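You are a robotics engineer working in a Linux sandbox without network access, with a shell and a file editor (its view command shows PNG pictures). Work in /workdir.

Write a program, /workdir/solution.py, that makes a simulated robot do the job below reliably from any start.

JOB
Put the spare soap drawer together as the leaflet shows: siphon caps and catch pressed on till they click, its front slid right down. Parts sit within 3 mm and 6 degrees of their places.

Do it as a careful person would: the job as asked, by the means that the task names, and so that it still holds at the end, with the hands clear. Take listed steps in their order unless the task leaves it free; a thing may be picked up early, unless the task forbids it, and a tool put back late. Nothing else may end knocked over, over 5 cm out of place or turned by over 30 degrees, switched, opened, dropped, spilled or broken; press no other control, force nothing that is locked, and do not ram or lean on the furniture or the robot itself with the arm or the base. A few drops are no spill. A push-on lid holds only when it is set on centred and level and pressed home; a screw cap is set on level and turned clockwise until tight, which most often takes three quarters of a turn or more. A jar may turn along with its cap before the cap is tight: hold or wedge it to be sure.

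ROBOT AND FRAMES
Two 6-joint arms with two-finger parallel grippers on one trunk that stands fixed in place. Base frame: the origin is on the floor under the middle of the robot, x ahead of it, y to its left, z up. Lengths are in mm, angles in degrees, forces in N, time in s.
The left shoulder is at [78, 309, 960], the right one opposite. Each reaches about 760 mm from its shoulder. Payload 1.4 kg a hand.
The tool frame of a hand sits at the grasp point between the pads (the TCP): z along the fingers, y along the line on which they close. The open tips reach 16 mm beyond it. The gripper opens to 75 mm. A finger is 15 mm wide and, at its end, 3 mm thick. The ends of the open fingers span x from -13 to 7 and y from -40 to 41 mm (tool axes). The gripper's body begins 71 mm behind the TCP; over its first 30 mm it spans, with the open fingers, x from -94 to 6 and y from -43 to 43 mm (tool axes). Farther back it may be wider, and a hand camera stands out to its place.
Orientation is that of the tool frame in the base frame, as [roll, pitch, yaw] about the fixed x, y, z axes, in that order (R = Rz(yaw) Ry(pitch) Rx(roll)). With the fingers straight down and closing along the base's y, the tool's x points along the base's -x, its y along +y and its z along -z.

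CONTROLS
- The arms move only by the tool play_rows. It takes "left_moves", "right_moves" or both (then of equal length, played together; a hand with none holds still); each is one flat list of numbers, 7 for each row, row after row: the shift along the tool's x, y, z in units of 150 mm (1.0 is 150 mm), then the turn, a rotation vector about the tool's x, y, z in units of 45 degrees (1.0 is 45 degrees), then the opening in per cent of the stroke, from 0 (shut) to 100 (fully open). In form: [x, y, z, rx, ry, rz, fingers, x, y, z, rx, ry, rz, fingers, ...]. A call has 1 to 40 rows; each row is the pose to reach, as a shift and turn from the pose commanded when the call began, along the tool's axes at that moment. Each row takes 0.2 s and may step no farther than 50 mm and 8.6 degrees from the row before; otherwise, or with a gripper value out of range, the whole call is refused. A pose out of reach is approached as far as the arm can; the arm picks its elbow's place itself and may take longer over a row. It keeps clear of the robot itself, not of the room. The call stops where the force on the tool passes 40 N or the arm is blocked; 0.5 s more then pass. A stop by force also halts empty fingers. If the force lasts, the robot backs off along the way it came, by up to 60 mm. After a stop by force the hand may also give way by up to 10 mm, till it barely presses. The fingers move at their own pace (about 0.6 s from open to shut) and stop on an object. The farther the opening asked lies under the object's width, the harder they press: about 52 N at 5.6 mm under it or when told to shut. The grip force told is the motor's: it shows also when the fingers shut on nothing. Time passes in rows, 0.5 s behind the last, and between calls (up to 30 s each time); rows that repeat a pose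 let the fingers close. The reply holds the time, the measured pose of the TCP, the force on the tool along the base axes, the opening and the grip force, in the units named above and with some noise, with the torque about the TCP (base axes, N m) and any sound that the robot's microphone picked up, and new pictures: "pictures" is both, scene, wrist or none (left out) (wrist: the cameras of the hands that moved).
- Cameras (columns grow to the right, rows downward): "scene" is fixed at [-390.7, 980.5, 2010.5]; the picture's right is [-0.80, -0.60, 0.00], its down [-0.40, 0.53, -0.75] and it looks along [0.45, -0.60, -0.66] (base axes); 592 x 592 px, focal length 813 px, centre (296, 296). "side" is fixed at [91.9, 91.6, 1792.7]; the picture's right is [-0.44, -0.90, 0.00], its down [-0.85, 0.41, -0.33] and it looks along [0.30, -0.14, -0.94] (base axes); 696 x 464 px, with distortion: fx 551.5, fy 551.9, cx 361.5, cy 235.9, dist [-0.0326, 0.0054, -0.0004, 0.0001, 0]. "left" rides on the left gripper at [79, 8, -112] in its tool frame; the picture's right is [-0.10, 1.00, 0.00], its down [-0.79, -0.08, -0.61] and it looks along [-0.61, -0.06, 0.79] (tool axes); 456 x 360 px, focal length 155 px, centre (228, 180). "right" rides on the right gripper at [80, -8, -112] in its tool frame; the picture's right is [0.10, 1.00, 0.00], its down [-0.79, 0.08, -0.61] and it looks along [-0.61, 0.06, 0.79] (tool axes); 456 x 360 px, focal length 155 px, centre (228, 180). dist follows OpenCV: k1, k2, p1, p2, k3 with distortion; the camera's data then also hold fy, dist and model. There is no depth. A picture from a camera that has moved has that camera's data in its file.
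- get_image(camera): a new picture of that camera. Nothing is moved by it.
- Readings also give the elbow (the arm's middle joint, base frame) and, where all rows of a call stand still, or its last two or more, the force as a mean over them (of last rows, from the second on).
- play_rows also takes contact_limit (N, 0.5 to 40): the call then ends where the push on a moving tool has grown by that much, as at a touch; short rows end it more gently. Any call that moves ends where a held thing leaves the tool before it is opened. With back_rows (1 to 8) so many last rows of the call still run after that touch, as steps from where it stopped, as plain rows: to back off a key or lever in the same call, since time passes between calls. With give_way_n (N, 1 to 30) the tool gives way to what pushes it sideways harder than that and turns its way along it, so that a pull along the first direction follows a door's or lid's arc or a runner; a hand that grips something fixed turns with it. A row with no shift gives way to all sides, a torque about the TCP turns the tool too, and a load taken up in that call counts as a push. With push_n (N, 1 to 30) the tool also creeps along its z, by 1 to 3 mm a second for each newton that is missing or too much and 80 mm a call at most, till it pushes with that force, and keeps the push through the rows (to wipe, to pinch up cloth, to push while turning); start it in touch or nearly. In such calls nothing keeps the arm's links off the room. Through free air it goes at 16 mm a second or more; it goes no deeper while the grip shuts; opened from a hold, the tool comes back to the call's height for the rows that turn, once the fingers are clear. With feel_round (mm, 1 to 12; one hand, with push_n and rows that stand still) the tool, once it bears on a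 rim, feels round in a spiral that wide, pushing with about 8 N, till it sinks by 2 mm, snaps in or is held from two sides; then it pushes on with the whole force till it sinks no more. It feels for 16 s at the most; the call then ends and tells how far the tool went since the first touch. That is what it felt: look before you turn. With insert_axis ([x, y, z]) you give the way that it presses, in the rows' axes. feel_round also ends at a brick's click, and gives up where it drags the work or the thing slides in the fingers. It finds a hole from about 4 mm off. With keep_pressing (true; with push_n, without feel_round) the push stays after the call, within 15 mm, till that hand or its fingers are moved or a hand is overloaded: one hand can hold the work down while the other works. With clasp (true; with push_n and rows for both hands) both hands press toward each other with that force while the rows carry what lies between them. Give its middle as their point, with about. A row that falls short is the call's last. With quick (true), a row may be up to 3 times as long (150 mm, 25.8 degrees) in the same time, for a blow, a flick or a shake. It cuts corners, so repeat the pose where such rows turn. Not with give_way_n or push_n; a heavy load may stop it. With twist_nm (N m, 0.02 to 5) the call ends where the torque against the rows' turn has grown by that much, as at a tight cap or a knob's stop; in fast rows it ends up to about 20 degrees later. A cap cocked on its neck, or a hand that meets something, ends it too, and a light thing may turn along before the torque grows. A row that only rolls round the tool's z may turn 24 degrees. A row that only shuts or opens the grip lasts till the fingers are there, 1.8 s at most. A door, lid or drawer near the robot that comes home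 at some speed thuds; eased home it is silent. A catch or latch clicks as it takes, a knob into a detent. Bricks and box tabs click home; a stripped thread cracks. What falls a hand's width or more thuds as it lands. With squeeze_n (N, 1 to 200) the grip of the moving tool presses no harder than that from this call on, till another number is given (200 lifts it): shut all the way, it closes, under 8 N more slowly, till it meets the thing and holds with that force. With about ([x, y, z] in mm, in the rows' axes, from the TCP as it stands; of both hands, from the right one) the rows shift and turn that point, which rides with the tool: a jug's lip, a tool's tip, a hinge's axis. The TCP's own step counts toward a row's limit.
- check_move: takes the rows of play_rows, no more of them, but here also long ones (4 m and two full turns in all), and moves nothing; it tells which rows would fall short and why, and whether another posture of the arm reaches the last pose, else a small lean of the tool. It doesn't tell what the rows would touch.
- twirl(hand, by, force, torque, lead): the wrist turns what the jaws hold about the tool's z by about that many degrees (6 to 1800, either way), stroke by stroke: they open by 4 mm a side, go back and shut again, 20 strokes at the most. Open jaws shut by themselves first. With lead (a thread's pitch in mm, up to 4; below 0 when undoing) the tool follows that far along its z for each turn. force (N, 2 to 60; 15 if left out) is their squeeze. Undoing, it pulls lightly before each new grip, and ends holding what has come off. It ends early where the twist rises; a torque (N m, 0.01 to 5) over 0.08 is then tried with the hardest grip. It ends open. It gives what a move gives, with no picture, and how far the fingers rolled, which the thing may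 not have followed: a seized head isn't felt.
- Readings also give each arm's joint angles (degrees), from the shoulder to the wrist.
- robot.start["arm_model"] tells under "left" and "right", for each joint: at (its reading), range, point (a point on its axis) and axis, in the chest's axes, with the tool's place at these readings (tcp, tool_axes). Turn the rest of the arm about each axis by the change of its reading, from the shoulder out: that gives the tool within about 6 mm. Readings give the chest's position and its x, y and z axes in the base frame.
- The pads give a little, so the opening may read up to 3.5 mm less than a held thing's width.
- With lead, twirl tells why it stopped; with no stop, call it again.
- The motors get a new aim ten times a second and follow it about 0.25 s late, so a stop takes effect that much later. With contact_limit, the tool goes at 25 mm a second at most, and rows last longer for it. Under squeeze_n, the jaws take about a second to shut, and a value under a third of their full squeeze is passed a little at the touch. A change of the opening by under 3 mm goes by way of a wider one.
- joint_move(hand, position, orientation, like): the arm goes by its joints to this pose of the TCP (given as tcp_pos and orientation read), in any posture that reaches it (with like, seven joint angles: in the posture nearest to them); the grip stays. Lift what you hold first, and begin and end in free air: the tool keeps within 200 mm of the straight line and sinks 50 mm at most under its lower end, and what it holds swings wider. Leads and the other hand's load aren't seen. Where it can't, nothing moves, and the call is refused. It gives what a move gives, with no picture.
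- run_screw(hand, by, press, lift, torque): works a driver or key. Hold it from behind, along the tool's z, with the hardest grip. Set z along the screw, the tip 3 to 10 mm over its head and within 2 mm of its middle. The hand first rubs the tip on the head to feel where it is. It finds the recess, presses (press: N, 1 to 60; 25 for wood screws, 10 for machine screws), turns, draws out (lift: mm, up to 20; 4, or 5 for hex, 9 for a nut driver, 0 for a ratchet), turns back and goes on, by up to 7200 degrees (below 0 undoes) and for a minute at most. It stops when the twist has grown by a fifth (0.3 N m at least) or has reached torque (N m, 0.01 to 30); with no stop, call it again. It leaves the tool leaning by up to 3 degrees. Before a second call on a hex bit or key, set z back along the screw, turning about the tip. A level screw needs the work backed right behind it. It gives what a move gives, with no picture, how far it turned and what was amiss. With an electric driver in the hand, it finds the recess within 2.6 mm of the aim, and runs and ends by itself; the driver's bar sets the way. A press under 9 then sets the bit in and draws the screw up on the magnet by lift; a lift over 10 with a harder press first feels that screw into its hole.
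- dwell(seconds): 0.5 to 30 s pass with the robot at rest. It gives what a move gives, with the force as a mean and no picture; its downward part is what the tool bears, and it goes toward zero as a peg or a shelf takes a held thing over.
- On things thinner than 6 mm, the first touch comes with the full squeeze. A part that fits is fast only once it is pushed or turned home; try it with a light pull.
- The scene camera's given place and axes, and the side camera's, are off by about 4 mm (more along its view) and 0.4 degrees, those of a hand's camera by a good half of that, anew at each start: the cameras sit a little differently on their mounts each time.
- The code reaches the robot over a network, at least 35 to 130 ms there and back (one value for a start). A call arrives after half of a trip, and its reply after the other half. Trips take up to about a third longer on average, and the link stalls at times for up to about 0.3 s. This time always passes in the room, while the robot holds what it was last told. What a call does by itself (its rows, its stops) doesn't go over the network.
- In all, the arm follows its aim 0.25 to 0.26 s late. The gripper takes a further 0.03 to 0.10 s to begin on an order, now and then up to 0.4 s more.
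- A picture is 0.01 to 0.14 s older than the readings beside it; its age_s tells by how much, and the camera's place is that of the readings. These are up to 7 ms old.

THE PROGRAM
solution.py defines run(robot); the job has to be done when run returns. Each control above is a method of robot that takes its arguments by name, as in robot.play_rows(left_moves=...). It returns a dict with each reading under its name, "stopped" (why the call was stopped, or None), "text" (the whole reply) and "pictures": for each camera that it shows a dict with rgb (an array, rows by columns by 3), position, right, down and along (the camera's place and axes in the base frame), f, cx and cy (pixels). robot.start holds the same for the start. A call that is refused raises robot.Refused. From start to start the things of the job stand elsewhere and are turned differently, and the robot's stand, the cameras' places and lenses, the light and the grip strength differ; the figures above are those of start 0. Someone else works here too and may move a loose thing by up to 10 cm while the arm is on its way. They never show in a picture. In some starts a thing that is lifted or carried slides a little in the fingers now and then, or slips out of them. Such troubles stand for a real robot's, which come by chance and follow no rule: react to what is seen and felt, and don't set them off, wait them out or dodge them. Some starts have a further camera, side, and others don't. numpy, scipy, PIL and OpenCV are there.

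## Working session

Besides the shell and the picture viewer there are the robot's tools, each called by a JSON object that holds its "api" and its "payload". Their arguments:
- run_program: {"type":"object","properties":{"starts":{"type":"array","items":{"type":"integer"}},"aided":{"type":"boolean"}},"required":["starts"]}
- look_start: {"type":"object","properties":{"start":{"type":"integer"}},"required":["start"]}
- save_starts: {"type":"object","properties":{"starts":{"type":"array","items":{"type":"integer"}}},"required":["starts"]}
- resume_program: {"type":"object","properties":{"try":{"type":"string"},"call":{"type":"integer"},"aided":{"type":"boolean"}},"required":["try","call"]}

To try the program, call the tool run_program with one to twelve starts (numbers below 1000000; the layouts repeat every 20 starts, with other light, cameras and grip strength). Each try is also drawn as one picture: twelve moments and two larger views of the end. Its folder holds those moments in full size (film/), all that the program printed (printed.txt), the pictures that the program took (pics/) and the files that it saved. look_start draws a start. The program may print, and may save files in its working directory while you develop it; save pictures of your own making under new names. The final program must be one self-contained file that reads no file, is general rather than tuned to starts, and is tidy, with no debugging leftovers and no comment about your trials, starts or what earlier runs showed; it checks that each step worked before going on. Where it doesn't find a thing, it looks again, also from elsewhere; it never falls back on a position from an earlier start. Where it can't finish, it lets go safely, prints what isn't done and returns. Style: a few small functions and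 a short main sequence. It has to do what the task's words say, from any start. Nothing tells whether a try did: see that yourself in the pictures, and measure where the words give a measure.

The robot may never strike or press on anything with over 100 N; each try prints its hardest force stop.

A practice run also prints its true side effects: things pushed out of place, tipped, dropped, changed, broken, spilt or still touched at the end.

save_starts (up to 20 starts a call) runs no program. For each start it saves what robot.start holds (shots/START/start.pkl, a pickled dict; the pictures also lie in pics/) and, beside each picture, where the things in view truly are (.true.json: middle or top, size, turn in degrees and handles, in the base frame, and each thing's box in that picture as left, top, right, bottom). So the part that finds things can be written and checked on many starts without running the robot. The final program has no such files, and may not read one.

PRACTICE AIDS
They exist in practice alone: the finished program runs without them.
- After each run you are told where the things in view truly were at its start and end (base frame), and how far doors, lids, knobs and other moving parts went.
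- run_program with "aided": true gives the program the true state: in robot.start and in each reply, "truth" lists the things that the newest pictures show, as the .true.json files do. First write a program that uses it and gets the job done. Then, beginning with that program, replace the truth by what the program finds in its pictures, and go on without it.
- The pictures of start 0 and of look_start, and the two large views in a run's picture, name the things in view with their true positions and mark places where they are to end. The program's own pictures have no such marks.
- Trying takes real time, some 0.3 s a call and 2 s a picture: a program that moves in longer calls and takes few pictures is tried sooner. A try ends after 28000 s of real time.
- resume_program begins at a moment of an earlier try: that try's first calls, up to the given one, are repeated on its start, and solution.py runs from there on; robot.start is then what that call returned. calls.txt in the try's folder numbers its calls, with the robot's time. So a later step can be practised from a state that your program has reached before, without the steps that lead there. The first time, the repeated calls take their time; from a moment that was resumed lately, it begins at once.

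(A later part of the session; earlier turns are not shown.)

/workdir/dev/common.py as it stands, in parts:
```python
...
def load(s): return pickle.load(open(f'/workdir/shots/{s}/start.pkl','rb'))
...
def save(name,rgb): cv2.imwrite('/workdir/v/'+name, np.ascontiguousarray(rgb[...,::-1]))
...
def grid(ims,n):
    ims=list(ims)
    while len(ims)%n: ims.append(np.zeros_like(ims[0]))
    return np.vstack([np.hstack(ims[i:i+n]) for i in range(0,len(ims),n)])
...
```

{"api": "run_program", "payload": {"starts": [0,2,3,5,7,10,11,13,15,16,17,19], "aided": true}}

```text
start 0: the program ran to its end; ended at 27 s after 12 calls; force stops 0; side effects: none; picture: runs/009_start0/film.png
truly, at the start (base frame, mm): softener cover middle [441.0, 189.0, 751.0], turned -112.0 degrees; liquid flap middle [535.0, 120.0, 767.0], turned -90.0 degrees; lint comb middle [535.0, 195.0, 767.0], turned -90.0 degrees; drawer front middle [478.0, -385.0, 769.0], turned 46.0 degrees; blue siphon cap middle [534.0, -294.0, 764.0], turned 83.0 degrees; green siphon cap middle [490.0, -280.0, 764.0], turned -90.0 degrees; release catch middle [415.0, -287.0, 739.0], turned -90.0 degrees
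truly, at the end (base frame, mm): softener cover middle [441.0, 189.0, 751.0], turned -112.0 degrees; liquid flap middle [535.0, 120.0, 767.0], turned -90.0 degrees; lint comb middle [535.0, 195.0, 767.0], turned -90.0 degrees; drawer front middle [478.0, -385.0, 769.0], turned 46.0 degrees; blue siphon cap middle [534.0, -294.0, 764.0], turned 83.0 degrees; green siphon cap middle [490.0, -280.0, 764.0], turned -90.0 degrees; release catch middle [415.0, -287.0, 739.0], turned -90.0 degrees; spare soap drawer middle [485.0, -71.0, 762.0], turned -90.0 degrees; dark work board middle [485.0, -80.0, 734.0], turned -90.0 degrees; drawer leaflet middle [751.0, 34.0, 853.0], turned -83.0 degrees
park left t 1.4 err [ 2.   2.  -0.8] [-0.2  0.2  0.8] F [3.1, 1.4, 1.4] w 75.0 None
R0 right t 4.0 err [-2.8 -1.   0.9] [-0.5 -0.   0.1] F [-2.0, -1.8, -0.1] w 75.1 None
L0 left t 5.7 err [-3.4 -1.7  1.5] [ 0.2 -0.2 -0.6] F [-1.8, 0.4, 0.6] w 75.0 None
park left t 7.3 err [ 2.3  1.  -0.2] [-0.4 -0.2 -0.4] F [-1.6, -2.0, -0.7] w 75.0 None
R1 right t 9.3 err [3.3 0.9 2.6] [ 0.6 -0.5 -0.1] F [-3.2, 1.2, -1.0] w 75.1 None
front right t 11.2 err [0.3 1.7 1.8] [-0.3  0.1 -0.5] F [-1.8, 1.0, 0.2] w 75.1 None
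catch right t 13.2 err [ 1.6 -2.2 -6.1] [0.9 0.4 0.4] F [0.4, -0.5, 0.2] w 75.1 None
 right t 16.2 err [-3.5  0.1 -1. ] [0.6 0.4 0.5] F [1.1, 0.1, -0.8] w 75.1 None
pipe right t 18.3 err [-0.7  1.9 10.8] [ 0.3 -1.1 -0.3] F [-2.0, -1.3, 0.5] w 75.1 None
park right t 21.5 err [ 4.5  0.  -0.5] [ 0.3 -0.  -0.7] F [-2.4, 0.8, 0.3] w 75.1 None
L1 left t 24.1 err [-1.4 -3.1  5.9] [ 0.8 -0.3  0.5] F [-4.4, 1.4, -1.1] w 75.0 None
cover left t 26.6 err [-0.7 -0.2 -7.6] [-1.2 -0.1  0.2] F [3.7, -2.0, -0.1] w 75.0 None

start 2: the program ran to its end; ended at 23 s after 12 calls; force stops 0; side effects: none; picture: runs/009_start2/film.png
truly, at the start (base frame, mm): softener cover middle [262.0, 68.0, 741.0], turned 81.0 degrees; liquid flap middle [435.0, 120.0, 767.0], turned -90.0 degrees; lint comb middle [435.0, 195.0, 767.0], turned -90.0 degrees; drawer front middle [383.0, -377.0, 769.0], turned 98.0 degrees; blue siphon cap middle [455.0, -280.0, 764.0], turned -90.0 degrees; green siphon cap middle [390.0, -280.0, 764.0], turned -90.0 degrees; release catch middle [317.0, -280.0, 739.0], turned 144.0 degrees; spare soap drawer middle [385.0, -72.0, 762.0], turned -90.0 degrees; dark work board middle [385.0, -80.0, 734.0], turned -90.0 degrees
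truly, at the end (base frame, mm): softener cover middle [262.0, 68.0, 741.0], turned 81.0 degrees; liquid flap middle [435.0, 120.0, 767.0], turned -90.0 degrees; lint comb middle [435.0, 195.0, 767.0], turned -90.0 degrees; drawer front middle [383.0, -377.0, 769.0], turned 98.0 degrees; blue siphon cap middle [455.0, -280.0, 764.0], turned -90.0 degrees; green siphon cap middle [390.0, -280.0, 764.0], turned -90.0 degrees; release catch middle [317.0, -280.0, 739.0], turned 144.0 degrees; spare soap drawer middle [385.0, -72.0, 762.0], turned -90.0 degrees; dark work board middle [385.0, -80.0, 734.0], turned -90.0 degrees; drawer leaflet middle [658.0, -27.0, 853.0], turned -88.0 degrees
park left t 1.4 err [ 0.9  1.2 -1.1] [-0.2  0.5  0.6] F [3.1, 1.9, 1.3] w 75.0 None
R0 right t 3.0 err [0.9 0.6 4.6] [-0.6 -0.3 -0.3] F [0.2, 0.0, 1.7] w 75.0 None
L0 left t 4.8 err [-4.4  0.9  3. ] [ 0.2 -0.5 -0.4] F [-2.3, 0.7, -0.4] w 75.0 None
park left t 6.4 err [ 1.3 -1.4  3.6] [-0.5 -0.6 -0.1] F [0.1, -0.6, 0.3] w 75.0 None
R1 right t 8.2 err [-3.6  0.   1.5] [ 0.9 -0.6  0.4] F [0.2, -0.1, 0.7] w 75.0 None
front right t 9.4 err [ 1.6 -3.8  2.1] [0.3 0.4 0.1] F [-0.8, 0.8, 0.2] w 75.0 None
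catch right t 11.4 err [ 0.6  2.3 -5.8] [-0.6  1.2 -0.5] F [2.2, 0.0, -0.2] w 75.0 None
pipe right t 14.0 err [-0.3 -1.5  2.3] [ 0.9 -0.4  0.4] F [-1.9, -1.7, 1.0] w 75.0 None
park right t 16.8 err [ 2.8  3.2 -0.4] [ 0.2  0.3 -0.3] F [-1.9, 1.8, -2.1] w 75.0 None
L1 left t 19.2 err [ 1.9 -1.4 -1.8] [ 0.7 -0.   0. ] F [-1.5, 2.0, -1.1] w 75.0 None
 left t 20.0 err [ 3.1  0.4 -4.9] [-0.4  0.9 -0.3] F [4.0, -1.5, -0.3] w 75.0 None
cover left t 23.4 err [2.5 0.1 6.7] [-1.4 -0.1 -0. ] F [0.8, -0.6, -0.7] w 75.0 None

start 3: the program ran to its end; ended at 17 s after 9 calls; force stops 0; side effects: none; picture: runs/009_start3/film.png
truly, at the start (base frame, mm): softener cover middle [234.0, 383.0, 744.0], turned -128.0 degrees; liquid flap middle [385.0, 270.0, 767.0], turned -90.0 degrees; lint comb middle [385.0, 345.0, 767.0], turned -90.0 degrees; drawer front middle [348.0, -230.0, 769.0], turned -55.0 degrees; blue siphon cap middle [405.0, -130.0, 764.0], turned -90.0 degrees; green siphon cap middle [340.0, -130.0, 764.0], turned -90.0 degrees; release catch middle [273.0, -117.0, 739.0], turned -84.0 degrees; spare soap drawer middle [335.0, 79.0, 762.0], turned -90.0 degrees; dark work board middle [335.0, 70.0, 734.0], turned -90.0 degrees; drawer leaflet middle [608.0, 159.0, 853.0], turned -95.0 degrees
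truly, at the end (base frame, mm): softener cover middle [234.0, 383.0, 744.0], turned -128.0 degrees; liquid flap middle [385.0, 270.0, 767.0], turned -90.0 degrees; lint comb middle [385.0, 345.0, 767.0], turned -90.0 degrees; drawer front middle [348.0, -230.0, 769.0], turned -55.0 degrees; blue siphon cap middle [405.0, -130.0, 764.0], turned -90.0 degrees; green siphon cap middle [340.0, -130.0, 764.0], turned -90.0 degrees; release catch middle [273.0, -117.0, 739.0], turned -84.0 degrees; spare soap drawer middle [335.0, 79.0, 762.0], turned -90.0 degrees; dark work board middle [335.0, 70.0, 734.0], turned -90.0 degrees; drawer leaflet middle [608.0, 159.0, 853.0], turned -95.0 degrees; grey draining board middle [515.0, 295.0, 547.0], turned -90.0 degrees
park left t 1.4 err [-1.1 -0.2  0.1] [-0.2 -0.1  0.1] F [-1.5, -1.8, -1.0] w 74.9 None
R0 right t 2.8 err [ 1.  -0.9 -3.2] [-0.1  0.6  0.3] F [2.2, 0.9, 0.1] w 75.1 None
L0 left t 4.6 err [-1.5  0.7  0.2] [ 0.8  0.3 -0.1] F [-2.6, 0.9, -0.9] w 74.9 None
park left t 6.2 err [ 0.8 -2.3  1.7] [-0.6 -0.4 -0.2] F [-1.1, -1.0, -1.0] w 74.9 None
R1 right t 7.3 err [2.  1.8 1.5] [-0.  -0.2 -0.7] F [3.2, 0.9, 0.2] w 75.1 None
front right t 9.1 err [-2.4 -2.2  0.9] [ 0.7 -0.2  0.6] F [-0.5, 0.4, 0.1] w 75.1 None
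pipe right t 11.7 err [-2.5  1.   7.1] [-0.9 -0.3 -0.1] F [-2.2, -4.2, -0.4] w 75.1 None
park right t 15.0 err [-2.1  3.5  1.8] [ 0.1 -0.4  0.5] F [-2.3, 2.4, -1.4] w 75.1 None
L1 left t 16.8 err [ 1.1 -0.4  2.4] [ 0.7 -0.3 -0.1] F [1.3, 0.7, 0.6] w 74.9 None

start 5: the program ran to its end; ended at 26 s after 12 calls; force stops 0; side effects: none; picture: runs/009_start5/film.png
truly, at the start (base frame, mm): softener cover middle [504.0, 384.0, 734.0], turned 163.0 degrees; liquid flap middle [485.0, 220.0, 767.0], turned -90.0 degrees; lint comb middle [485.0, 295.0, 767.0], turned -90.0 degrees; drawer front middle [435.0, -264.0, 769.0], turned -90.0 degrees; blue siphon cap middle [488.0, -200.0, 764.0], turned -48.0 degrees; green siphon cap middle [440.0, -180.0, 764.0], turned -90.0 degrees; release catch middle [365.0, -186.0, 739.0], turned -90.0 degrees; spare soap drawer middle [435.0, 29.0, 762.0], turned -90.0 degrees; dark work board middle [435.0, 20.0, 734.0], turned -90.0 degrees; drawer leaflet middle [697.0, 80.0, 853.0], turned -98.0 degrees
truly, at the end (base frame, mm): softener cover middle [504.0, 384.0, 734.0], turned 163.0 degrees; liquid flap middle [485.0, 220.0, 767.0], turned -90.0 degrees; lint comb middle [485.0, 295.0, 767.0], turned -90.0 degrees; drawer front middle [435.0, -264.0, 769.0], turned -90.0 degrees; blue siphon cap middle [488.0, -200.0, 764.0], turned -48.0 degrees; green siphon cap middle [440.0, -180.0, 764.0], turned -90.0 degrees; release catch middle [365.0, -186.0, 739.0], turned -90.0 degrees; drawer leaflet middle [697.0, 80.0, 853.0], turned -98.0 degrees; spare soap drawer middle [435.0, 29.0, 762.0], turned -90.0 degrees; dark work board middle [435.0, 20.0, 734.0], turned -90.0 degrees
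park left t 1.8 err [-0.2  0.   1.8] [ 0.1 -0.5  0. ] F [-1.7, -1.1, -0.9] w 74.8 None
R0 right t 4.2 err [-1.3 -0.8  0.3] [-0.4  0.2  0. ] F [-1.6, -1.6, -1.1] w 74.8 None
L0 left t 6.0 err [-2.8 -1.  -1.4] [0.4 0.6 0.2] F [0.0, 0.2, 0.2] w 74.8 None
park left t 7.6 err [ 2.5 -0.1 -0.8] [-0.  -0.7 -0.4] F [0.8, -0.3, -0.4] w 74.8 None
R1 right t 8.9 err [-0.3  0.1  2.6] [ 0.5 -0.4  0.1] F [-2.0, 0.3, 0.6] w 74.8 None
front right t 10.1 err [4.4 0.9 3.1] [ 0.2 -0.7  0.3] F [0.3, 0.0, 1.9] w 74.8 None
catch right t 13.3 err [-2.5 -2.6 -5.7] [ 1.   0.1 -0.7] F [0.8, 0.4, -0.4] w 74.8 None
 right t 16.3 err [-3.6 -1.1 -2.9] [0.6 0.7 0.6] F [1.7, -0.3, -0.2] w 74.8 None
pipe right t 18.5 err [ 2.   3.7 14.4] [ 0.1 -1.9 -0.2] F [2.1, 2.0, 1.1] w 74.8 None
park right t 21.6 err [3.2 0.2 0.2] [ 0.5  0.4 -0.7] F [-2.5, 2.2, -2.6] w 74.8 None
L1 left t 23.8 err [-4.8 -0.6  0.7] [0.7 0.5 0.3] F [-2.5, 0.1, -0.7] w 74.8 None
cover left t 25.6 err [3.1 1.  5.1] [-1.2 -0.6 -0.4] F [-3.5, -0.4, -0.2] w 74.8 None

start 7: the program ran to its end; ended at 22 s after 11 calls; force stops 0; side effects: none; picture: runs/009_start7/film.png
truly, at the start (base frame, mm): softener cover middle [468.0, 407.0, 741.0], turned 165.0 degrees; liquid flap middle [435.0, 270.0, 767.0], turned -90.0 degrees; lint comb middle [435.0, 345.0, 767.0], turned -90.0 degrees; drawer front middle [392.0, -230.0, 769.0], turned -147.0 degrees; blue siphon cap middle [455.0, -130.0, 764.0], turned -90.0 degrees; green siphon cap middle [390.0, -130.0, 764.0], turned -90.0 degrees; release catch middle [315.0, -136.0, 739.0], turned -90.0 degrees
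truly, at the end (base frame, mm): softener cover middle [468.0, 407.0, 741.0], turned 165.0 degrees; liquid flap middle [435.0, 270.0, 767.0], turned -90.0 degrees; lint comb middle [435.0, 345.0, 767.0], turned -90.0 degrees; drawer front middle [392.0, -230.0, 769.0], turned -147.0 degrees; blue siphon cap middle [455.0, -130.0, 764.0], turned -90.0 degrees; green siphon cap middle [390.0, -130.0, 764.0], turned -90.0 degrees; release catch middle [315.0, -136.0, 739.0], turned -90.0 degrees; spare soap drawer middle [385.0, 79.0, 762.0], turned -90.0 degrees; dark work board middle [385.0, 70.0, 734.0], turned -90.0 degrees; drawer leaflet middle [661.0, 62.0, 853.0], turned -85.0 degrees
park left t 1.4 err [0.7 3.1 0.2] [-0.1 -0.2  0.2] F [-0.4, 0.8, 0.2] w 74.9 None
R0 right t 3.6 err [-3.5 -1.4  1.1] [-0.3  0.3  0. ] F [-3.5, -1.9, -1.1] w 74.9 None
L0 left t 5.4 err [-3.6 -2.2 -0.6] [ 0.6  0.2 -0.1] F [-1.3, 0.2, -1.1] w 74.9 None
park left t 7.0 err [ 2.6 -1.5  0.8] [-0.5 -0.7 -0.5] F [-1.0, -1.6, -0.2] w 74.9 None
R1 right t 8.2 err [3.2 1.9 3. ] [-0.2 -0.3 -0.2] F [-1.8, -0.2, -0.3] w 74.9 None
front right t 10.6 err [-0.8  0.7 -3.1] [ 0.3 -0.  -0.2] F [2.1, 1.2, 0.1] w 74.9 None
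 right t 12.8 err [-1.6 -3.3 -6. ] [1.  0.7 0.7] F [0.9, -0.1, -0.3] w 74.9 None
pipe right t 15.4 err [-0.7  2.8 14.5] [-0.6 -1.6  0.1] F [-2.9, -3.6, 0.1] w 74.9 None
park right t 18.8 err [2.6 0.9 4. ] [ 0.7 -0.7 -0.5] F [-2.9, 2.0, -1.7] w 74.9 None
L1 left t 20.6 err [-4.8 -0.2  0.8] [0.7 0.5 0.3] F [-2.4, 1.0, 0.2] w 74.9 None
cover left t 22.4 err [3.  0.1 3.7] [-0.9 -0.2 -0.1] F [-1.5, 0.5, 0.4] w 74.9 None

start 10: the program ran to its end; ended at 27 s after 12 calls; force stops 0; side effects: none; picture: runs/009_start10/film.png
truly, at the start (base frame, mm): softener cover middle [432.0, 218.0, 740.0], turned -22.0 degrees; liquid flap middle [485.0, 70.0, 767.0], turned -90.0 degrees; lint comb middle [485.0, 145.0, 767.0], turned -90.0 degrees; drawer front middle [435.0, -414.0, 769.0], turned -90.0 degrees; blue siphon cap middle [505.0, -330.0, 764.0], turned -90.0 degrees; green siphon cap middle [412.0, -334.0, 764.0], turned -76.0 degrees; release catch middle [365.0, -337.0, 739.0], turned -90.0 degrees; spare soap drawer middle [435.0, -122.0, 762.0], turned -90.0 degrees; dark work board middle [435.0, -130.0, 734.0], turned -90.0 degrees; drawer leaflet middle [699.0, -108.0, 853.0], turned -88.0 degrees
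truly, at the end (base frame, mm): softener cover middle [432.0, 218.0, 740.0], turned -22.0 degrees; liquid flap middle [485.0, 70.0, 767.0], turned -90.0 degrees; lint comb middle [485.0, 145.0, 767.0], turned -90.0 degrees; drawer front middle [435.0, -414.0, 769.0], turned -90.0 degrees; blue siphon cap middle [505.0, -330.0, 764.0], turned -90.0 degrees; green siphon cap middle [412.0, -334.0, 764.0], turned -76.0 degrees; release catch middle [365.0, -337.0, 739.0], turned -90.0 degrees; spare soap drawer middle [435.0, -122.0, 762.0], turned -90.0 degrees; dark work board middle [435.0, -130.0, 734.0], turned -90.0 degrees; drawer leaflet middle [699.0, -108.0, 853.0], turned -88.0 degrees
park left t 2.2 err [-1.6 -0.3 -0.4] [-0.6  0.2  0. ] F [-1.6, -1.9, -1.6] w 75.0 None
R0 right t 4.8 err [-2.   0.7 -1.1] [-0.2  0.1  0. ] F [-1.4, -1.6, 0.2] w 75.1 None
L0 left t 6.6 err [ 1.  -1.7  2.7] [ 0.7 -0.1 -0.1] F [-1.4, 0.2, -0.6] w 75.0 None
park left t 8.2 err [ 2.3  0.7 -3.6] [-0.2 -0.8  0.3] F [-1.5, -0.9, -0.5] w 75.0 None
R1 right t 10.2 err [2.1 1.7 3.3] [ 0.5 -0.2  0.3] F [-1.6, 0.6, -0.6] w 75.1 None
front right t 11.4 err [ 0.8 -0.1  3.4] [ 0.4 -0.4  0.1] F [0.0, 0.0, 0.8] w 75.1 None
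catch right t 14.7 err [ 0.  -3.3 -5.8] [ 0.6  1.  -0.8] F [0.9, -0.7, -0.4] w 75.1 None
 right t 17.8 err [-3.1 -0.5 -1.4] [0.6 0.5 0.4] F [1.5, -1.3, -0.9] w 75.1 None
pipe right t 20.0 err [-0.4  2.9  6.8] [ 0.4 -0.8 -0.1] F [-1.2, -0.3, 0.8] w 75.1 None
park right t 22.6 err [ 3.2 -3.4 -0.2] [-0.  -0.1 -0.1] F [-1.5, 0.9, -1.0] w 75.1 None
L1 left t 25.2 err [-2.7 -3.4  6.2] [ 1.1 -0.3 -0.2] F [-3.4, 2.0, -1.0] w 75.0 None
cover left t 26.8 err [ 4.4  2.9 -1.5] [-0.9  0.5 -0.3] F [1.5, -0.8, 0.2] w 75.0 None

start 11: the program ran to its end; ended at 21 s after 11 calls; force stops 0; side effects: none; picture: runs/009_start11/film.png
truly, at the start (base frame, mm): softener cover middle [270.0, 316.0, 747.0], turned -74.0 degrees; liquid flap middle [385.0, 220.0, 767.0], turned -90.0 degrees; lint comb middle [385.0, 295.0, 767.0], turned -90.0 degrees; drawer front middle [342.0, -264.0, 769.0], turned 96.0 degrees; blue siphon cap middle [405.0, -180.0, 764.0], turned -90.0 degrees; green siphon cap middle [340.0, -180.0, 764.0], turned -90.0 degrees; release catch middle [278.0, -176.0, 739.0], turned 171.0 degrees; spare soap drawer middle [335.0, 28.0, 762.0], turned -90.0 degrees; dark work board middle [335.0, 20.0, 734.0], turned -90.0 degrees
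truly, at the end (base frame, mm): softener cover middle [270.0, 316.0, 747.0], turned -74.0 degrees; liquid flap middle [385.0, 220.0, 767.0], turned -90.0 degrees; lint comb middle [385.0, 295.0, 767.0], turned -90.0 degrees; drawer front middle [342.0, -264.0, 769.0], turned 96.0 degrees; blue siphon cap middle [405.0, -180.0, 764.0], turned -90.0 degrees; green siphon cap middle [340.0, -180.0, 764.0], turned -90.0 degrees; release catch middle [278.0, -176.0, 739.0], turned 171.0 degrees; spare soap drawer middle [335.0, 28.0, 762.0], turned -90.0 degrees; dark work board middle [335.0, 20.0, 734.0], turned -90.0 degrees; grey draining board middle [515.0, 245.0, 547.0], turned -90.0 degrees
park left t 1.6 err [0.  1.3 0.4] [-0.6  0.3  0. ] F [2.9, 0.6, -0.2] w 74.9 None
R0 right t 4.0 err [-0.9  0.9  1.2] [-0.2 -0.   0.1] F [-1.7, -2.2, -0.9] w 75.0 None
L0 left t 5.8 err [-2.3 -3.1  3.5] [ 0.8 -0.4  0.2] F [-0.3, 0.1, 0.5] w 74.9 None
park left t 7.4 err [ 0.8 -0.6 -1. ] [-0.4 -0.6 -0.2] F [-0.4, -1.6, -0.6] w 74.9 None
R1 right t 8.8 err [1.9 0.2 0.2] [ 0.6  0.4 -0.1] F [1.5, -0.1, 0.4] w 75.0 None
front right t 10.0 err [ 2.1 -0.5  3.2] [-0.  -1.1 -0.1] F [-0.9, 0.8, 0.6] w 75.0 None
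catch right t 11.4 err [-0.9  1.2 -6.4] [-0.2  0.8  0.2] F [1.5, 1.0, -0.4] w 75.0 None
pipe right t 13.6 err [ 0.  -3.3  5.9] [ 0.1 -0.6  0.4] F [1.2, 2.6, 0.7] w 75.0 None
park right t 16.6 err [1.8 0.6 2. ] [ 0.6 -0.2 -0.3] F [-1.7, 1.7, -1.2] w 75.0 None
L1 left t 18.6 err [-2.7  0.7 -0.2] [0.5 0.7 0.2] F [-1.9, 1.1, -0.2] w 74.9 None
cover left t 21.4 err [ 3.1  0.7 -0.1] [-0.2  0.4 -0.5] F [1.7, -1.2, 0.0] w 74.9 None

start 13: the program ran to its end; ended at 20 s after 11 calls; force stops 0; side effects: none; picture: runs/009_start13/film.png
truly, at the start (base frame, mm): softener cover middle [522.0, 287.0, 740.0], turned 122.0 degrees; liquid flap middle [485.0, 120.0, 767.0], turned -90.0 degrees; lint comb middle [485.0, 195.0, 767.0], turned -90.0 degrees; drawer front middle [435.0, -364.0, 769.0], turned -90.0 degrees; blue siphon cap middle [505.0, -280.0, 764.0], turned -90.0 degrees; green siphon cap middle [440.0, -280.0, 764.0], turned -90.0 degrees; release catch middle [389.0, -288.0, 739.0], turned 29.0 degrees; spare soap drawer middle [435.0, -72.0, 762.0], turned -90.0 degrees; dark work board middle [435.0, -80.0, 734.0], turned -90.0 degrees; drawer leaflet middle [697.0, -100.0, 853.0], turned -84.0 degrees
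truly, at the end (base frame, mm): softener cover middle [522.0, 287.0, 740.0], turned 122.0 degrees; liquid flap middle [485.0, 120.0, 767.0], turned -90.0 degrees; lint comb middle [485.0, 195.0, 767.0], turned -90.0 degrees; drawer front middle [435.0, -364.0, 769.0], turned -90.0 degrees; blue siphon cap middle [505.0, -280.0, 764.0], turned -90.0 degrees; green siphon cap middle [440.0, -280.0, 764.0], turned -90.0 degrees; release catch middle [389.0, -288.0, 739.0], turned 29.0 degrees; spare soap drawer middle [435.0, -72.0, 762.0], turned -90.0 degrees; dark work board middle [435.0, -80.0, 734.0], turned -90.0 degrees; drawer leaflet middle [697.0, -100.0, 853.0], turned -84.0 degrees
park left t 1.4 err [ 0.7 -0.9  0.6] [-0.   0.4  0.5] F [2.6, -0.6, 1.2] w 74.9 None
R0 right t 2.6 err [ 0.7  0.  -1.8] [-0.2  0.6 -0.3] F [2.0, 1.2, 0.6] w 75.1 None
L0 left t 4.4 err [-4.2  3.5 -1.5] [ 0.2  0.1 -0.2] F [-1.9, 0.6, -0.2] w 74.9 None
park left t 6.0 err [ 4.7 -3.   0.8] [-0.2 -0.8 -0.8] F [-2.6, -2.3, -1.1] w 74.9 None
R1 right t 7.8 err [-3.2 -0.3  2.5] [ 0.4 -0.5  0.4] F [-2.4, 0.5, -0.4] w 75.1 None
front right t 9.0 err [2.3 0.9 4.5] [ 0.4 -0.5  0. ] F [-0.1, 0.4, 0.6] w 75.1 None
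catch right t 10.6 err [ 0.2 -3.9 -4.7] [-0.8  0.8  0.6] F [1.9, 1.0, 0.5] w 75.1 None
pipe right t 12.7 err [-3.1  8.9  7.7] [-0.4 -1.4 -0.8] F [-2.6, -2.1, -0.7] w 75.1 None
park right t 15.5 err [-2.1 -1.5 -0.9] [ 0.3 -0.3  0.5] F [-1.5, 1.2, -1.2] w 75.1 None
L1 left t 17.9 err [-7.9 -1.5  0.6] [0.8 0.4 0.4] F [-3.1, 0.7, -0.1] w 74.9 None
cover left t 20.3 err [3.3 0.8 6.3] [-0.7  0.  -0.2] F [-5.3, 0.4, -0.3] w 74.9 None

start 15: the program ran to its end; ended at 20 s after 10 calls; force stops 0; side effects: none; picture: runs/009_start15/film.png
truly, at the start (base frame, mm): softener cover middle [285.0, 340.0, 751.0], turned -77.0 degrees; liquid flap middle [385.0, 270.0, 767.0], turned -90.0 degrees; lint comb middle [385.0, 345.0, 767.0], turned -90.0 degrees; drawer front middle [347.0, -240.0, 769.0], turned 84.0 degrees; blue siphon cap middle [405.0, -130.0, 764.0], turned -90.0 degrees; green siphon cap middle [359.0, -113.0, 764.0], turned 154.0 degrees; release catch middle [265.0, -136.0, 739.0], turned -90.0 degrees; spare soap drawer middle [335.0, 79.0, 762.0], turned -90.0 degrees; dark work board middle [335.0, 70.0, 734.0], turned -90.0 degrees; drawer leaflet middle [615.0, 114.0, 853.0], turned -102.0 degrees
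truly, at the end (base frame, mm): softener cover middle [285.0, 340.0, 751.0], turned -77.0 degrees; liquid flap middle [385.0, 270.0, 767.0], turned -90.0 degrees; lint comb middle [385.0, 345.0, 767.0], turned -90.0 degrees; drawer front middle [347.0, -240.0, 769.0], turned 84.0 degrees; blue siphon cap middle [405.0, -130.0, 764.0], turned -90.0 degrees; green siphon cap middle [359.0, -113.0, 764.0], turned 154.0 degrees; release catch middle [265.0, -136.0, 739.0], turned -90.0 degrees; spare soap drawer middle [335.0, 79.0, 762.0], turned -90.0 degrees; dark work board middle [335.0, 70.0, 734.0], turned -90.0 degrees; drawer leaflet middle [615.0, 114.0, 853.0], turned -102.0 degrees
park left t 1.4 err [-1.7 -3.1  0.9] [ 0.2 -0.1 -0.1] F [-2.3, -1.7, -1.9] w 75.1 None
R0 right t 3.6 err [-2.6  0.  -1.4] [-0.2  0.3  0. ] F [-1.6, -1.9, -0.1] w 74.9 None
L0 left t 5.3 err [-2.1  2.8 -1.6] [0.3 0.6 0.5] F [-0.5, -0.2, 0.2] w 75.1 None
park left t 6.9 err [ 2.3 -2.8 -0.2] [-0.2 -0.7 -0.4] F [-2.5, -2.1, -2.2] w 75.1 None
R1 right t 8.1 err [ 3.2  3.1 -1.5] [-0.1 -0.1 -0.6] F [1.5, 2.1, 0.2] w 74.9 None
front right t 9.4 err [-2.4 -4.3  0.7] [0.7 0.  0.8] F [0.8, 1.2, 0.4] w 74.9 None
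pipe right t 12.1 err [-1.1  2.4  8.8] [-0.6 -1.1  0.3] F [-1.6, -2.6, 0.5] w 74.9 None
park right t 15.2 err [2.4 3.8 4.2] [ 0.7 -0.4 -0.2] F [-2.4, 1.1, -1.6] w 74.9 None
L1 left t 16.8 err [-0.4 -0.8  3.7] [0.6 0.  0.2] F [1.0, 0.4, 1.2] w 75.1 None
cover left t 19.6 err [ 1.   1.7 -1.7] [-0.3  0.8 -0.3] F [0.2, 0.4, -0.1] w 75.1 None

start 16: the program ran to its end; ended at 17 s after 9 calls; force stops 0; side effects: none; picture: runs/009_start16/film.png
truly, at the start (base frame, mm): softener cover middle [230.0, 265.0, 749.0], turned -110.0 degrees; liquid flap middle [385.0, 220.0, 767.0], turned -90.0 degrees; lint comb middle [385.0, 295.0, 767.0], turned -90.0 degrees; drawer front middle [325.0, -283.0, 769.0], turned 89.0 degrees; blue siphon cap middle [405.0, -180.0, 764.0], turned -90.0 degrees; green siphon cap middle [340.0, -180.0, 764.0], turned -90.0 degrees; release catch middle [265.0, -186.0, 739.0], turned -90.0 degrees; spare soap drawer middle [335.0, 29.0, 762.0], turned -90.0 degrees; dark work board middle [335.0, 20.0, 734.0], turned -90.0 degrees; drawer leaflet middle [586.0, -56.0, 853.0], turned -95.0 degrees
truly, at the end (base frame, mm): softener cover middle [230.0, 265.0, 749.0], turned -110.0 degrees; liquid flap middle [385.0, 220.0, 767.0], turned -90.0 degrees; lint comb middle [385.0, 295.0, 767.0], turned -90.0 degrees; drawer front middle [325.0, -283.0, 769.0], turned 89.0 degrees; blue siphon cap middle [405.0, -180.0, 764.0], turned -90.0 degrees; green siphon cap middle [340.0, -180.0, 764.0], turned -90.0 degrees; release catch middle [265.0, -186.0, 739.0], turned -90.0 degrees; spare soap drawer middle [335.0, 29.0, 762.0], turned -90.0 degrees; dark work board middle [335.0, 20.0, 734.0], turned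 -90.0 degrees; drawer leaflet middle [586.0, -56.0, 853.0], turned -95.0 degrees
park left t 2.0 err [ 1.3 -2.  -1.9] [-0.2  0.2  0. ] F [-2.5, -1.0, -1.8] w 74.8 None
R0 right t 3.2 err [ 0.3  1.7 -1.2] [-0.3  0.2 -0.1] F [2.0, 0.9, 1.3] w 75.3 None
L0 left t 5.0 err [0.3 0.2 0.6] [0.5 0.  0.3] F [-0.7, 0.7, 0.2] w 74.8 None
park left t 6.6 err [-4.8 -0.5  3.2] [-0.2 -0.8 -0.4] F [-2.1, -2.4, -1.1] w 74.8 None
R1 right t 8.0 err [ 1.9 -1.1 -1.4] [ 0.2  0.1 -0. ] F [1.4, 1.3, -0.3] w 75.3 None
front right t 9.2 err [-2.1 -2.   1.8] [ 0.4 -0.2 -0.2] F [3.5, 0.4, -0.1] w 75.3 None
pipe right t 11.8 err [-0.9 -0.6  4.4] [-0.4 -0.7  0.5] F [-3.5, -2.8, 0.0] w 75.3 None
park right t 14.8 err [6.7 4.1 0.3] [ 0.4 -0.7 -0.2] F [-2.0, 1.4, -1.8] w 75.3 None
L1 left t 16.8 err [-1.5  1.1  1.7] [0.9 0.1 0.4] F [-0.9, 0.5, 0.6] w 74.8 None

start 17: the program ran to its end; ended at 28 s after 14 calls; force stops 0; side effects: none; picture: runs/009_start17/film.png
truly, at the start (base frame, mm): softener cover middle [344.0, 293.0, 750.0], turned -99.0 degrees; liquid flap middle [435.0, 220.0, 767.0], turned -90.0 degrees; lint comb middle [435.0, 295.0, 767.0], turned -90.0 degrees; drawer front middle [385.0, -264.0, 769.0], turned -90.0 degrees; blue siphon cap middle [455.0, -180.0, 764.0], turned -90.0 degrees; green siphon cap middle [363.0, -174.0, 764.0], turned 24.0 degrees; release catch middle [315.0, -186.0, 739.0], turned -90.0 degrees; spare soap drawer middle [385.0, 29.0, 762.0], turned -90.0 degrees; dark work board middle [385.0, 20.0, 734.0], turned -90.0 degrees; drawer leaflet middle [671.0, 26.0, 853.0], turned -101.0 degrees
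truly, at the end (base frame, mm): softener cover middle [344.0, 293.0, 750.0], turned -99.0 degrees; liquid flap middle [435.0, 220.0, 767.0], turned -90.0 degrees; lint comb middle [435.0, 295.0, 767.0], turned -90.0 degrees; drawer front middle [385.0, -264.0, 769.0], turned -90.0 degrees; blue siphon cap middle [455.0, -180.0, 764.0], turned -90.0 degrees; green siphon cap middle [363.0, -174.0, 764.0], turned 24.0 degrees; release catch middle [315.0, -186.0, 739.0], turned -90.0 degrees; spare soap drawer middle [385.0, 29.0, 762.0], turned -90.0 degrees; dark work board middle [385.0, 20.0, 734.0], turned -90.0 degrees; drawer leaflet middle [671.0, 26.0, 853.0], turned -101.0 degrees
park left t 1.9 err [-0.3  0.6 -0.8] [-0.4  0.2 -0.2] F [1.5, 0.7, 0.8] w 75.0 None
R0 right t 3.1 err [ 0.2  1.5 -1.5] [-0.1  0.7  0.3] F [1.7, 1.4, 0.1] w 75.0 None
L0 left t 4.9 err [-1.4 -0.8  1.2] [ 0.6 -0.1  0.1] F [-1.9, 0.7, -1.1] w 75.0 None
park left t 6.4 err [-0.5 -1.4  1.6] [-0.5 -0.5  0.1] F [-2.3, -2.0, -0.7] w 75.0 None
R1 right t 7.8 err [ 1.1 -2.8  5.6] [ 0.3 -0.8  0.2] F [0.9, 1.4, 0.5] w 75.0 None
front right t 9.0 err [1.6 0.6 0.4] [ 0.  -0.7 -0.3] F [-0.2, 0.0, 1.7] w 75.0 None
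 right t 10.0 err [-3.8 -0.6 -9.2] [-0.2  1.4 -0.2] F [-0.1, 0.1, -1.5] w 75.0 None
catch right t 13.1 err [6.4 1.6 5.2] [-0.9 -0.   0.2] F [-0.1, -0.5, -0.2] w 75.0 None
 right t 16.1 err [-5.8 -4.4 -4.4] [0.7 1.2 0.7] F [0.2, -0.1, -1.0] w 75.0 None
pipe right t 18.3 err [-0.9  2.9 10.4] [-0.  -1.6 -0.1] F [-3.1, -2.8, 0.0] w 75.0 None
park right t 21.5 err [ 5.3  3.7 -1.2] [ 0.3  0.2 -0.6] F [-1.9, 2.1, -0.9] w 75.0 None
L1 left t 23.4 err [0.3 1.3 4.2] [0.5 0.2 0.1] F [-1.7, 0.4, 0.1] w 75.0 None
 left t 24.2 err [ 2.  -0.5 -3.2] [ 0.   0.5 -0.2] F [4.0, -0.5, 1.1] w 75.0 None
cover left t 27.6 err [ 2.3 -1.3  2.4] [-1.5  0.6  0.1] F [-0.4, -0.8, 0.2] w 75.0 None

start 19: the program ran to its end; ended at 28 s after 13 calls; force stops 0; side effects: none; picture: runs/009_start19/film.png
truly, at the start (base frame, mm): softener cover middle [282.0, 140.0, 750.0], turned -121.0 degrees; liquid flap middle [435.0, 120.0, 767.0], turned -90.0 degrees; lint comb middle [435.0, 195.0, 767.0], turned -90.0 degrees; drawer front middle [402.0, -378.0, 769.0], turned -58.0 degrees; blue siphon cap middle [455.0, -280.0, 764.0], turned -90.0 degrees; green siphon cap middle [390.0, -280.0, 764.0], turned -90.0 degrees; release catch middle [352.0, -262.0, 739.0], turned 108.0 degrees; spare soap drawer middle [385.0, -72.0, 762.0], turned -90.0 degrees; dark work board middle [385.0, -80.0, 734.0], turned -90.0 degrees; drawer leaflet middle [656.0, -23.0, 853.0], turned -96.0 degrees
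truly, at the end (base frame, mm): softener cover middle [282.0, 140.0, 750.0], turned -121.0 degrees; liquid flap middle [435.0, 120.0, 767.0], turned -90.0 degrees; lint comb middle [435.0, 195.0, 767.0], turned -90.0 degrees; drawer front middle [402.0, -378.0, 769.0], turned -58.0 degrees; blue siphon cap middle [455.0, -280.0, 764.0], turned -90.0 degrees; green siphon cap middle [390.0, -280.0, 764.0], turned -90.0 degrees; release catch middle [352.0, -262.0, 739.0], turned 108.0 degrees; spare soap drawer middle [385.0, -72.0, 762.0], turned -90.0 degrees; dark work board middle [385.0, -80.0, 734.0], turned -90.0 degrees; drawer leaflet middle [656.0, -23.0, 853.0], turned -96.0 degrees; grey draining board middle [565.0, 145.0, 547.0], turned -90.0 degrees
park left t 2.5 err [-3.9 -1.9 -1.6] [-0.3  0.2  0. ] F [-1.6, -2.5, -0.4] w 75.4 None
R0 right t 4.1 err [-0.6  0.2  5. ] [-0.4 -0.5  0.1] F [-0.8, -1.3, 0.2] w 75.0 None
L0 left t 5.9 err [0.8 2.6 1.4] [ 0.7 -0.1 -0.1] F [-2.5, 0.3, -1.4] w 75.4 None
park left t 7.6 err [ 2.5 -1.8  1.4] [-0.4 -0.7 -0.2] F [-2.7, -1.9, -1.2] w 75.4 None
R1 right t 9.5 err [-1.6 -0.7 -3.4] [ 0.8  0.3 -0.3] F [-4.5, -0.1, 0.3] w 75.0 None
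front right t 11.1 err [-0.1  0.7  0.9] [0.  0.1 0.2] F [-0.9, 1.3, 0.0] w 75.0 None
 right t 12.8 err [ 0.9  2.  -6.5] [-0.9  0.8 -0.5] F [2.5, -0.4, -0.5] w 75.0 None
catch right t 15.6 err [ 3.9 -2.4  1.9] [-0.4 -0.4  0.7] F [2.3, 1.3, 0.7] w 75.0 None
 right t 18.2 err [-2.4 -1.5 -2.9] [0.5 0.7 0.2] F [0.3, -0.3, -1.5] w 75.0 None
pipe right t 20.2 err [-0.7  0.3 10.1] [ 0.5 -1.2 -0.2] F [-2.4, -1.7, -0.3] w 75.0 None
park right t 23.0 err [ 2.5  3.9 -5.3] [-0.1  0.4 -0.4] F [-3.6, 3.1, -2.3] w 75.0 None
L1 left t 25.4 err [-0.3  0.9  1.4] [ 0.4  0.1 -0.1] F [-2.4, 1.5, -0.9] w 75.4 None
cover left t 27.9 err [ 0.8  0.8 -1.3] [-0.6  0.2 -0.1] F [2.6, -0.8, -0.4] w 75.4 None
```

```bash
ls -l --time-style=full-iso /workdir/runs/*/log.pkl
```

```text
-rw-r--r-- 1 agent agent 11515173 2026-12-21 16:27:44.653548336 +0000 /workdir/runs/003_start1/log.pkl
-rw-r--r-- 1 agent agent 21404973 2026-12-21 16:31:33.653556229 +0000 /workdir/runs/004_start12/log.pkl
-rw-r--r-- 1 agent agent  3732892 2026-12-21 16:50:09.433594683 +0000 /workdir/runs/005_start8/log.pkl
-rw-r--r-- 1 agent agent  3110069 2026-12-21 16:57:18.589609474 +0000 /workdir/runs/006_start8/log.pkl
-rw-r--r-- 1 agent agent  3846263 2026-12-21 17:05:17.517625980 +0000 /workdir/runs/007_start8/log.pkl
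-rw-r--r-- 1 agent agent  6571607 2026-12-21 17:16:26.985649053 +0000 /workdir/runs/008_start12/log.pkl
-rw-r--r-- 1 agent agent  6999269 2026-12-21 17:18:48.863710864 +0000 /workdir/runs/009_start0/log.pkl
-rw-r--r-- 1 agent agent  7000326 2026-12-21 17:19:19.957655014 +0000 /workdir/runs/009_start10/log.pkl
-rw-r--r-- 1 agent agent  6995559 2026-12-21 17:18:44.145653780 +0000 /workdir/runs/009_start11/log.pkl
-rw-r--r-- 1 agent agent  6995357 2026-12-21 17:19:46.333655923 +0000 /workdir/runs/009_start13/log.pkl
-rw-r--r-- 1 agent agent  6499286 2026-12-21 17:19:49.185656021 +0000 /workdir/runs/009_start15/log.pkl
-rw-r--r-- 1 agent agent  6002167 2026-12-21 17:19:48.773656007 +0000 /workdir/runs/009_start16/log.pkl
-rw-r--r-- 1 agent agent  7007209 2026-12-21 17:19:23.041655120 +0000 /workdir/runs/009_start17/log.pkl
-rw-r--r-- 1 agent agent  7004497 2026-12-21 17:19:56.589656277 +0000 /workdir/runs/009_start19/log.pkl
-rw-r--r-- 1 agent agent  6999484 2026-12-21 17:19:16.281654887 +0000 /workdir/runs/009_start2/log.pkl
-rw-r--r-- 1 agent agent  6002771 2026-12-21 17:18:36.245653508 +0000 /workdir/runs/009_start3/log.pkl
-rw-r--r-- 1 agent agent  6999787 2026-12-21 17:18:46.425653858 +0000 /workdir/runs/009_start5/log.pkl
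-rw-r--r-- 1 agent agent  6502889 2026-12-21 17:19:20.257655024 +0000 /workdir/runs/009_start7/log.pkl
```

```bash
cd /workdir/dev; cat >> common.py <<'E'
def log(run,s='*'):
    return pickle.load(open(glob.glob(f'/workdir/runs/{run:03d}_start{s}/log.pkl')[0],'rb'))
def pics(run,cam=None,s='*'):
    return [(e[0],c,p,e[1]) for e in log(run,s) for c,p in (e[1].get('pictures') or {}).items() if cam is None or c in cam]
def flip(im): return np.ascontiguousarray(im[::-1,::-1])
S9=[0,2,3,5,7,10,11,13,15,16,17,19]
E
python -c "
from common import *
for tag,n in (('R0','a'),('front','b')):
    save(n+'.png',grid([flip(x[2]['rgb']) for s in S9 for x in pics(9,None,s) if x[0]==tag],4))
"
```

```text
(no output)
```

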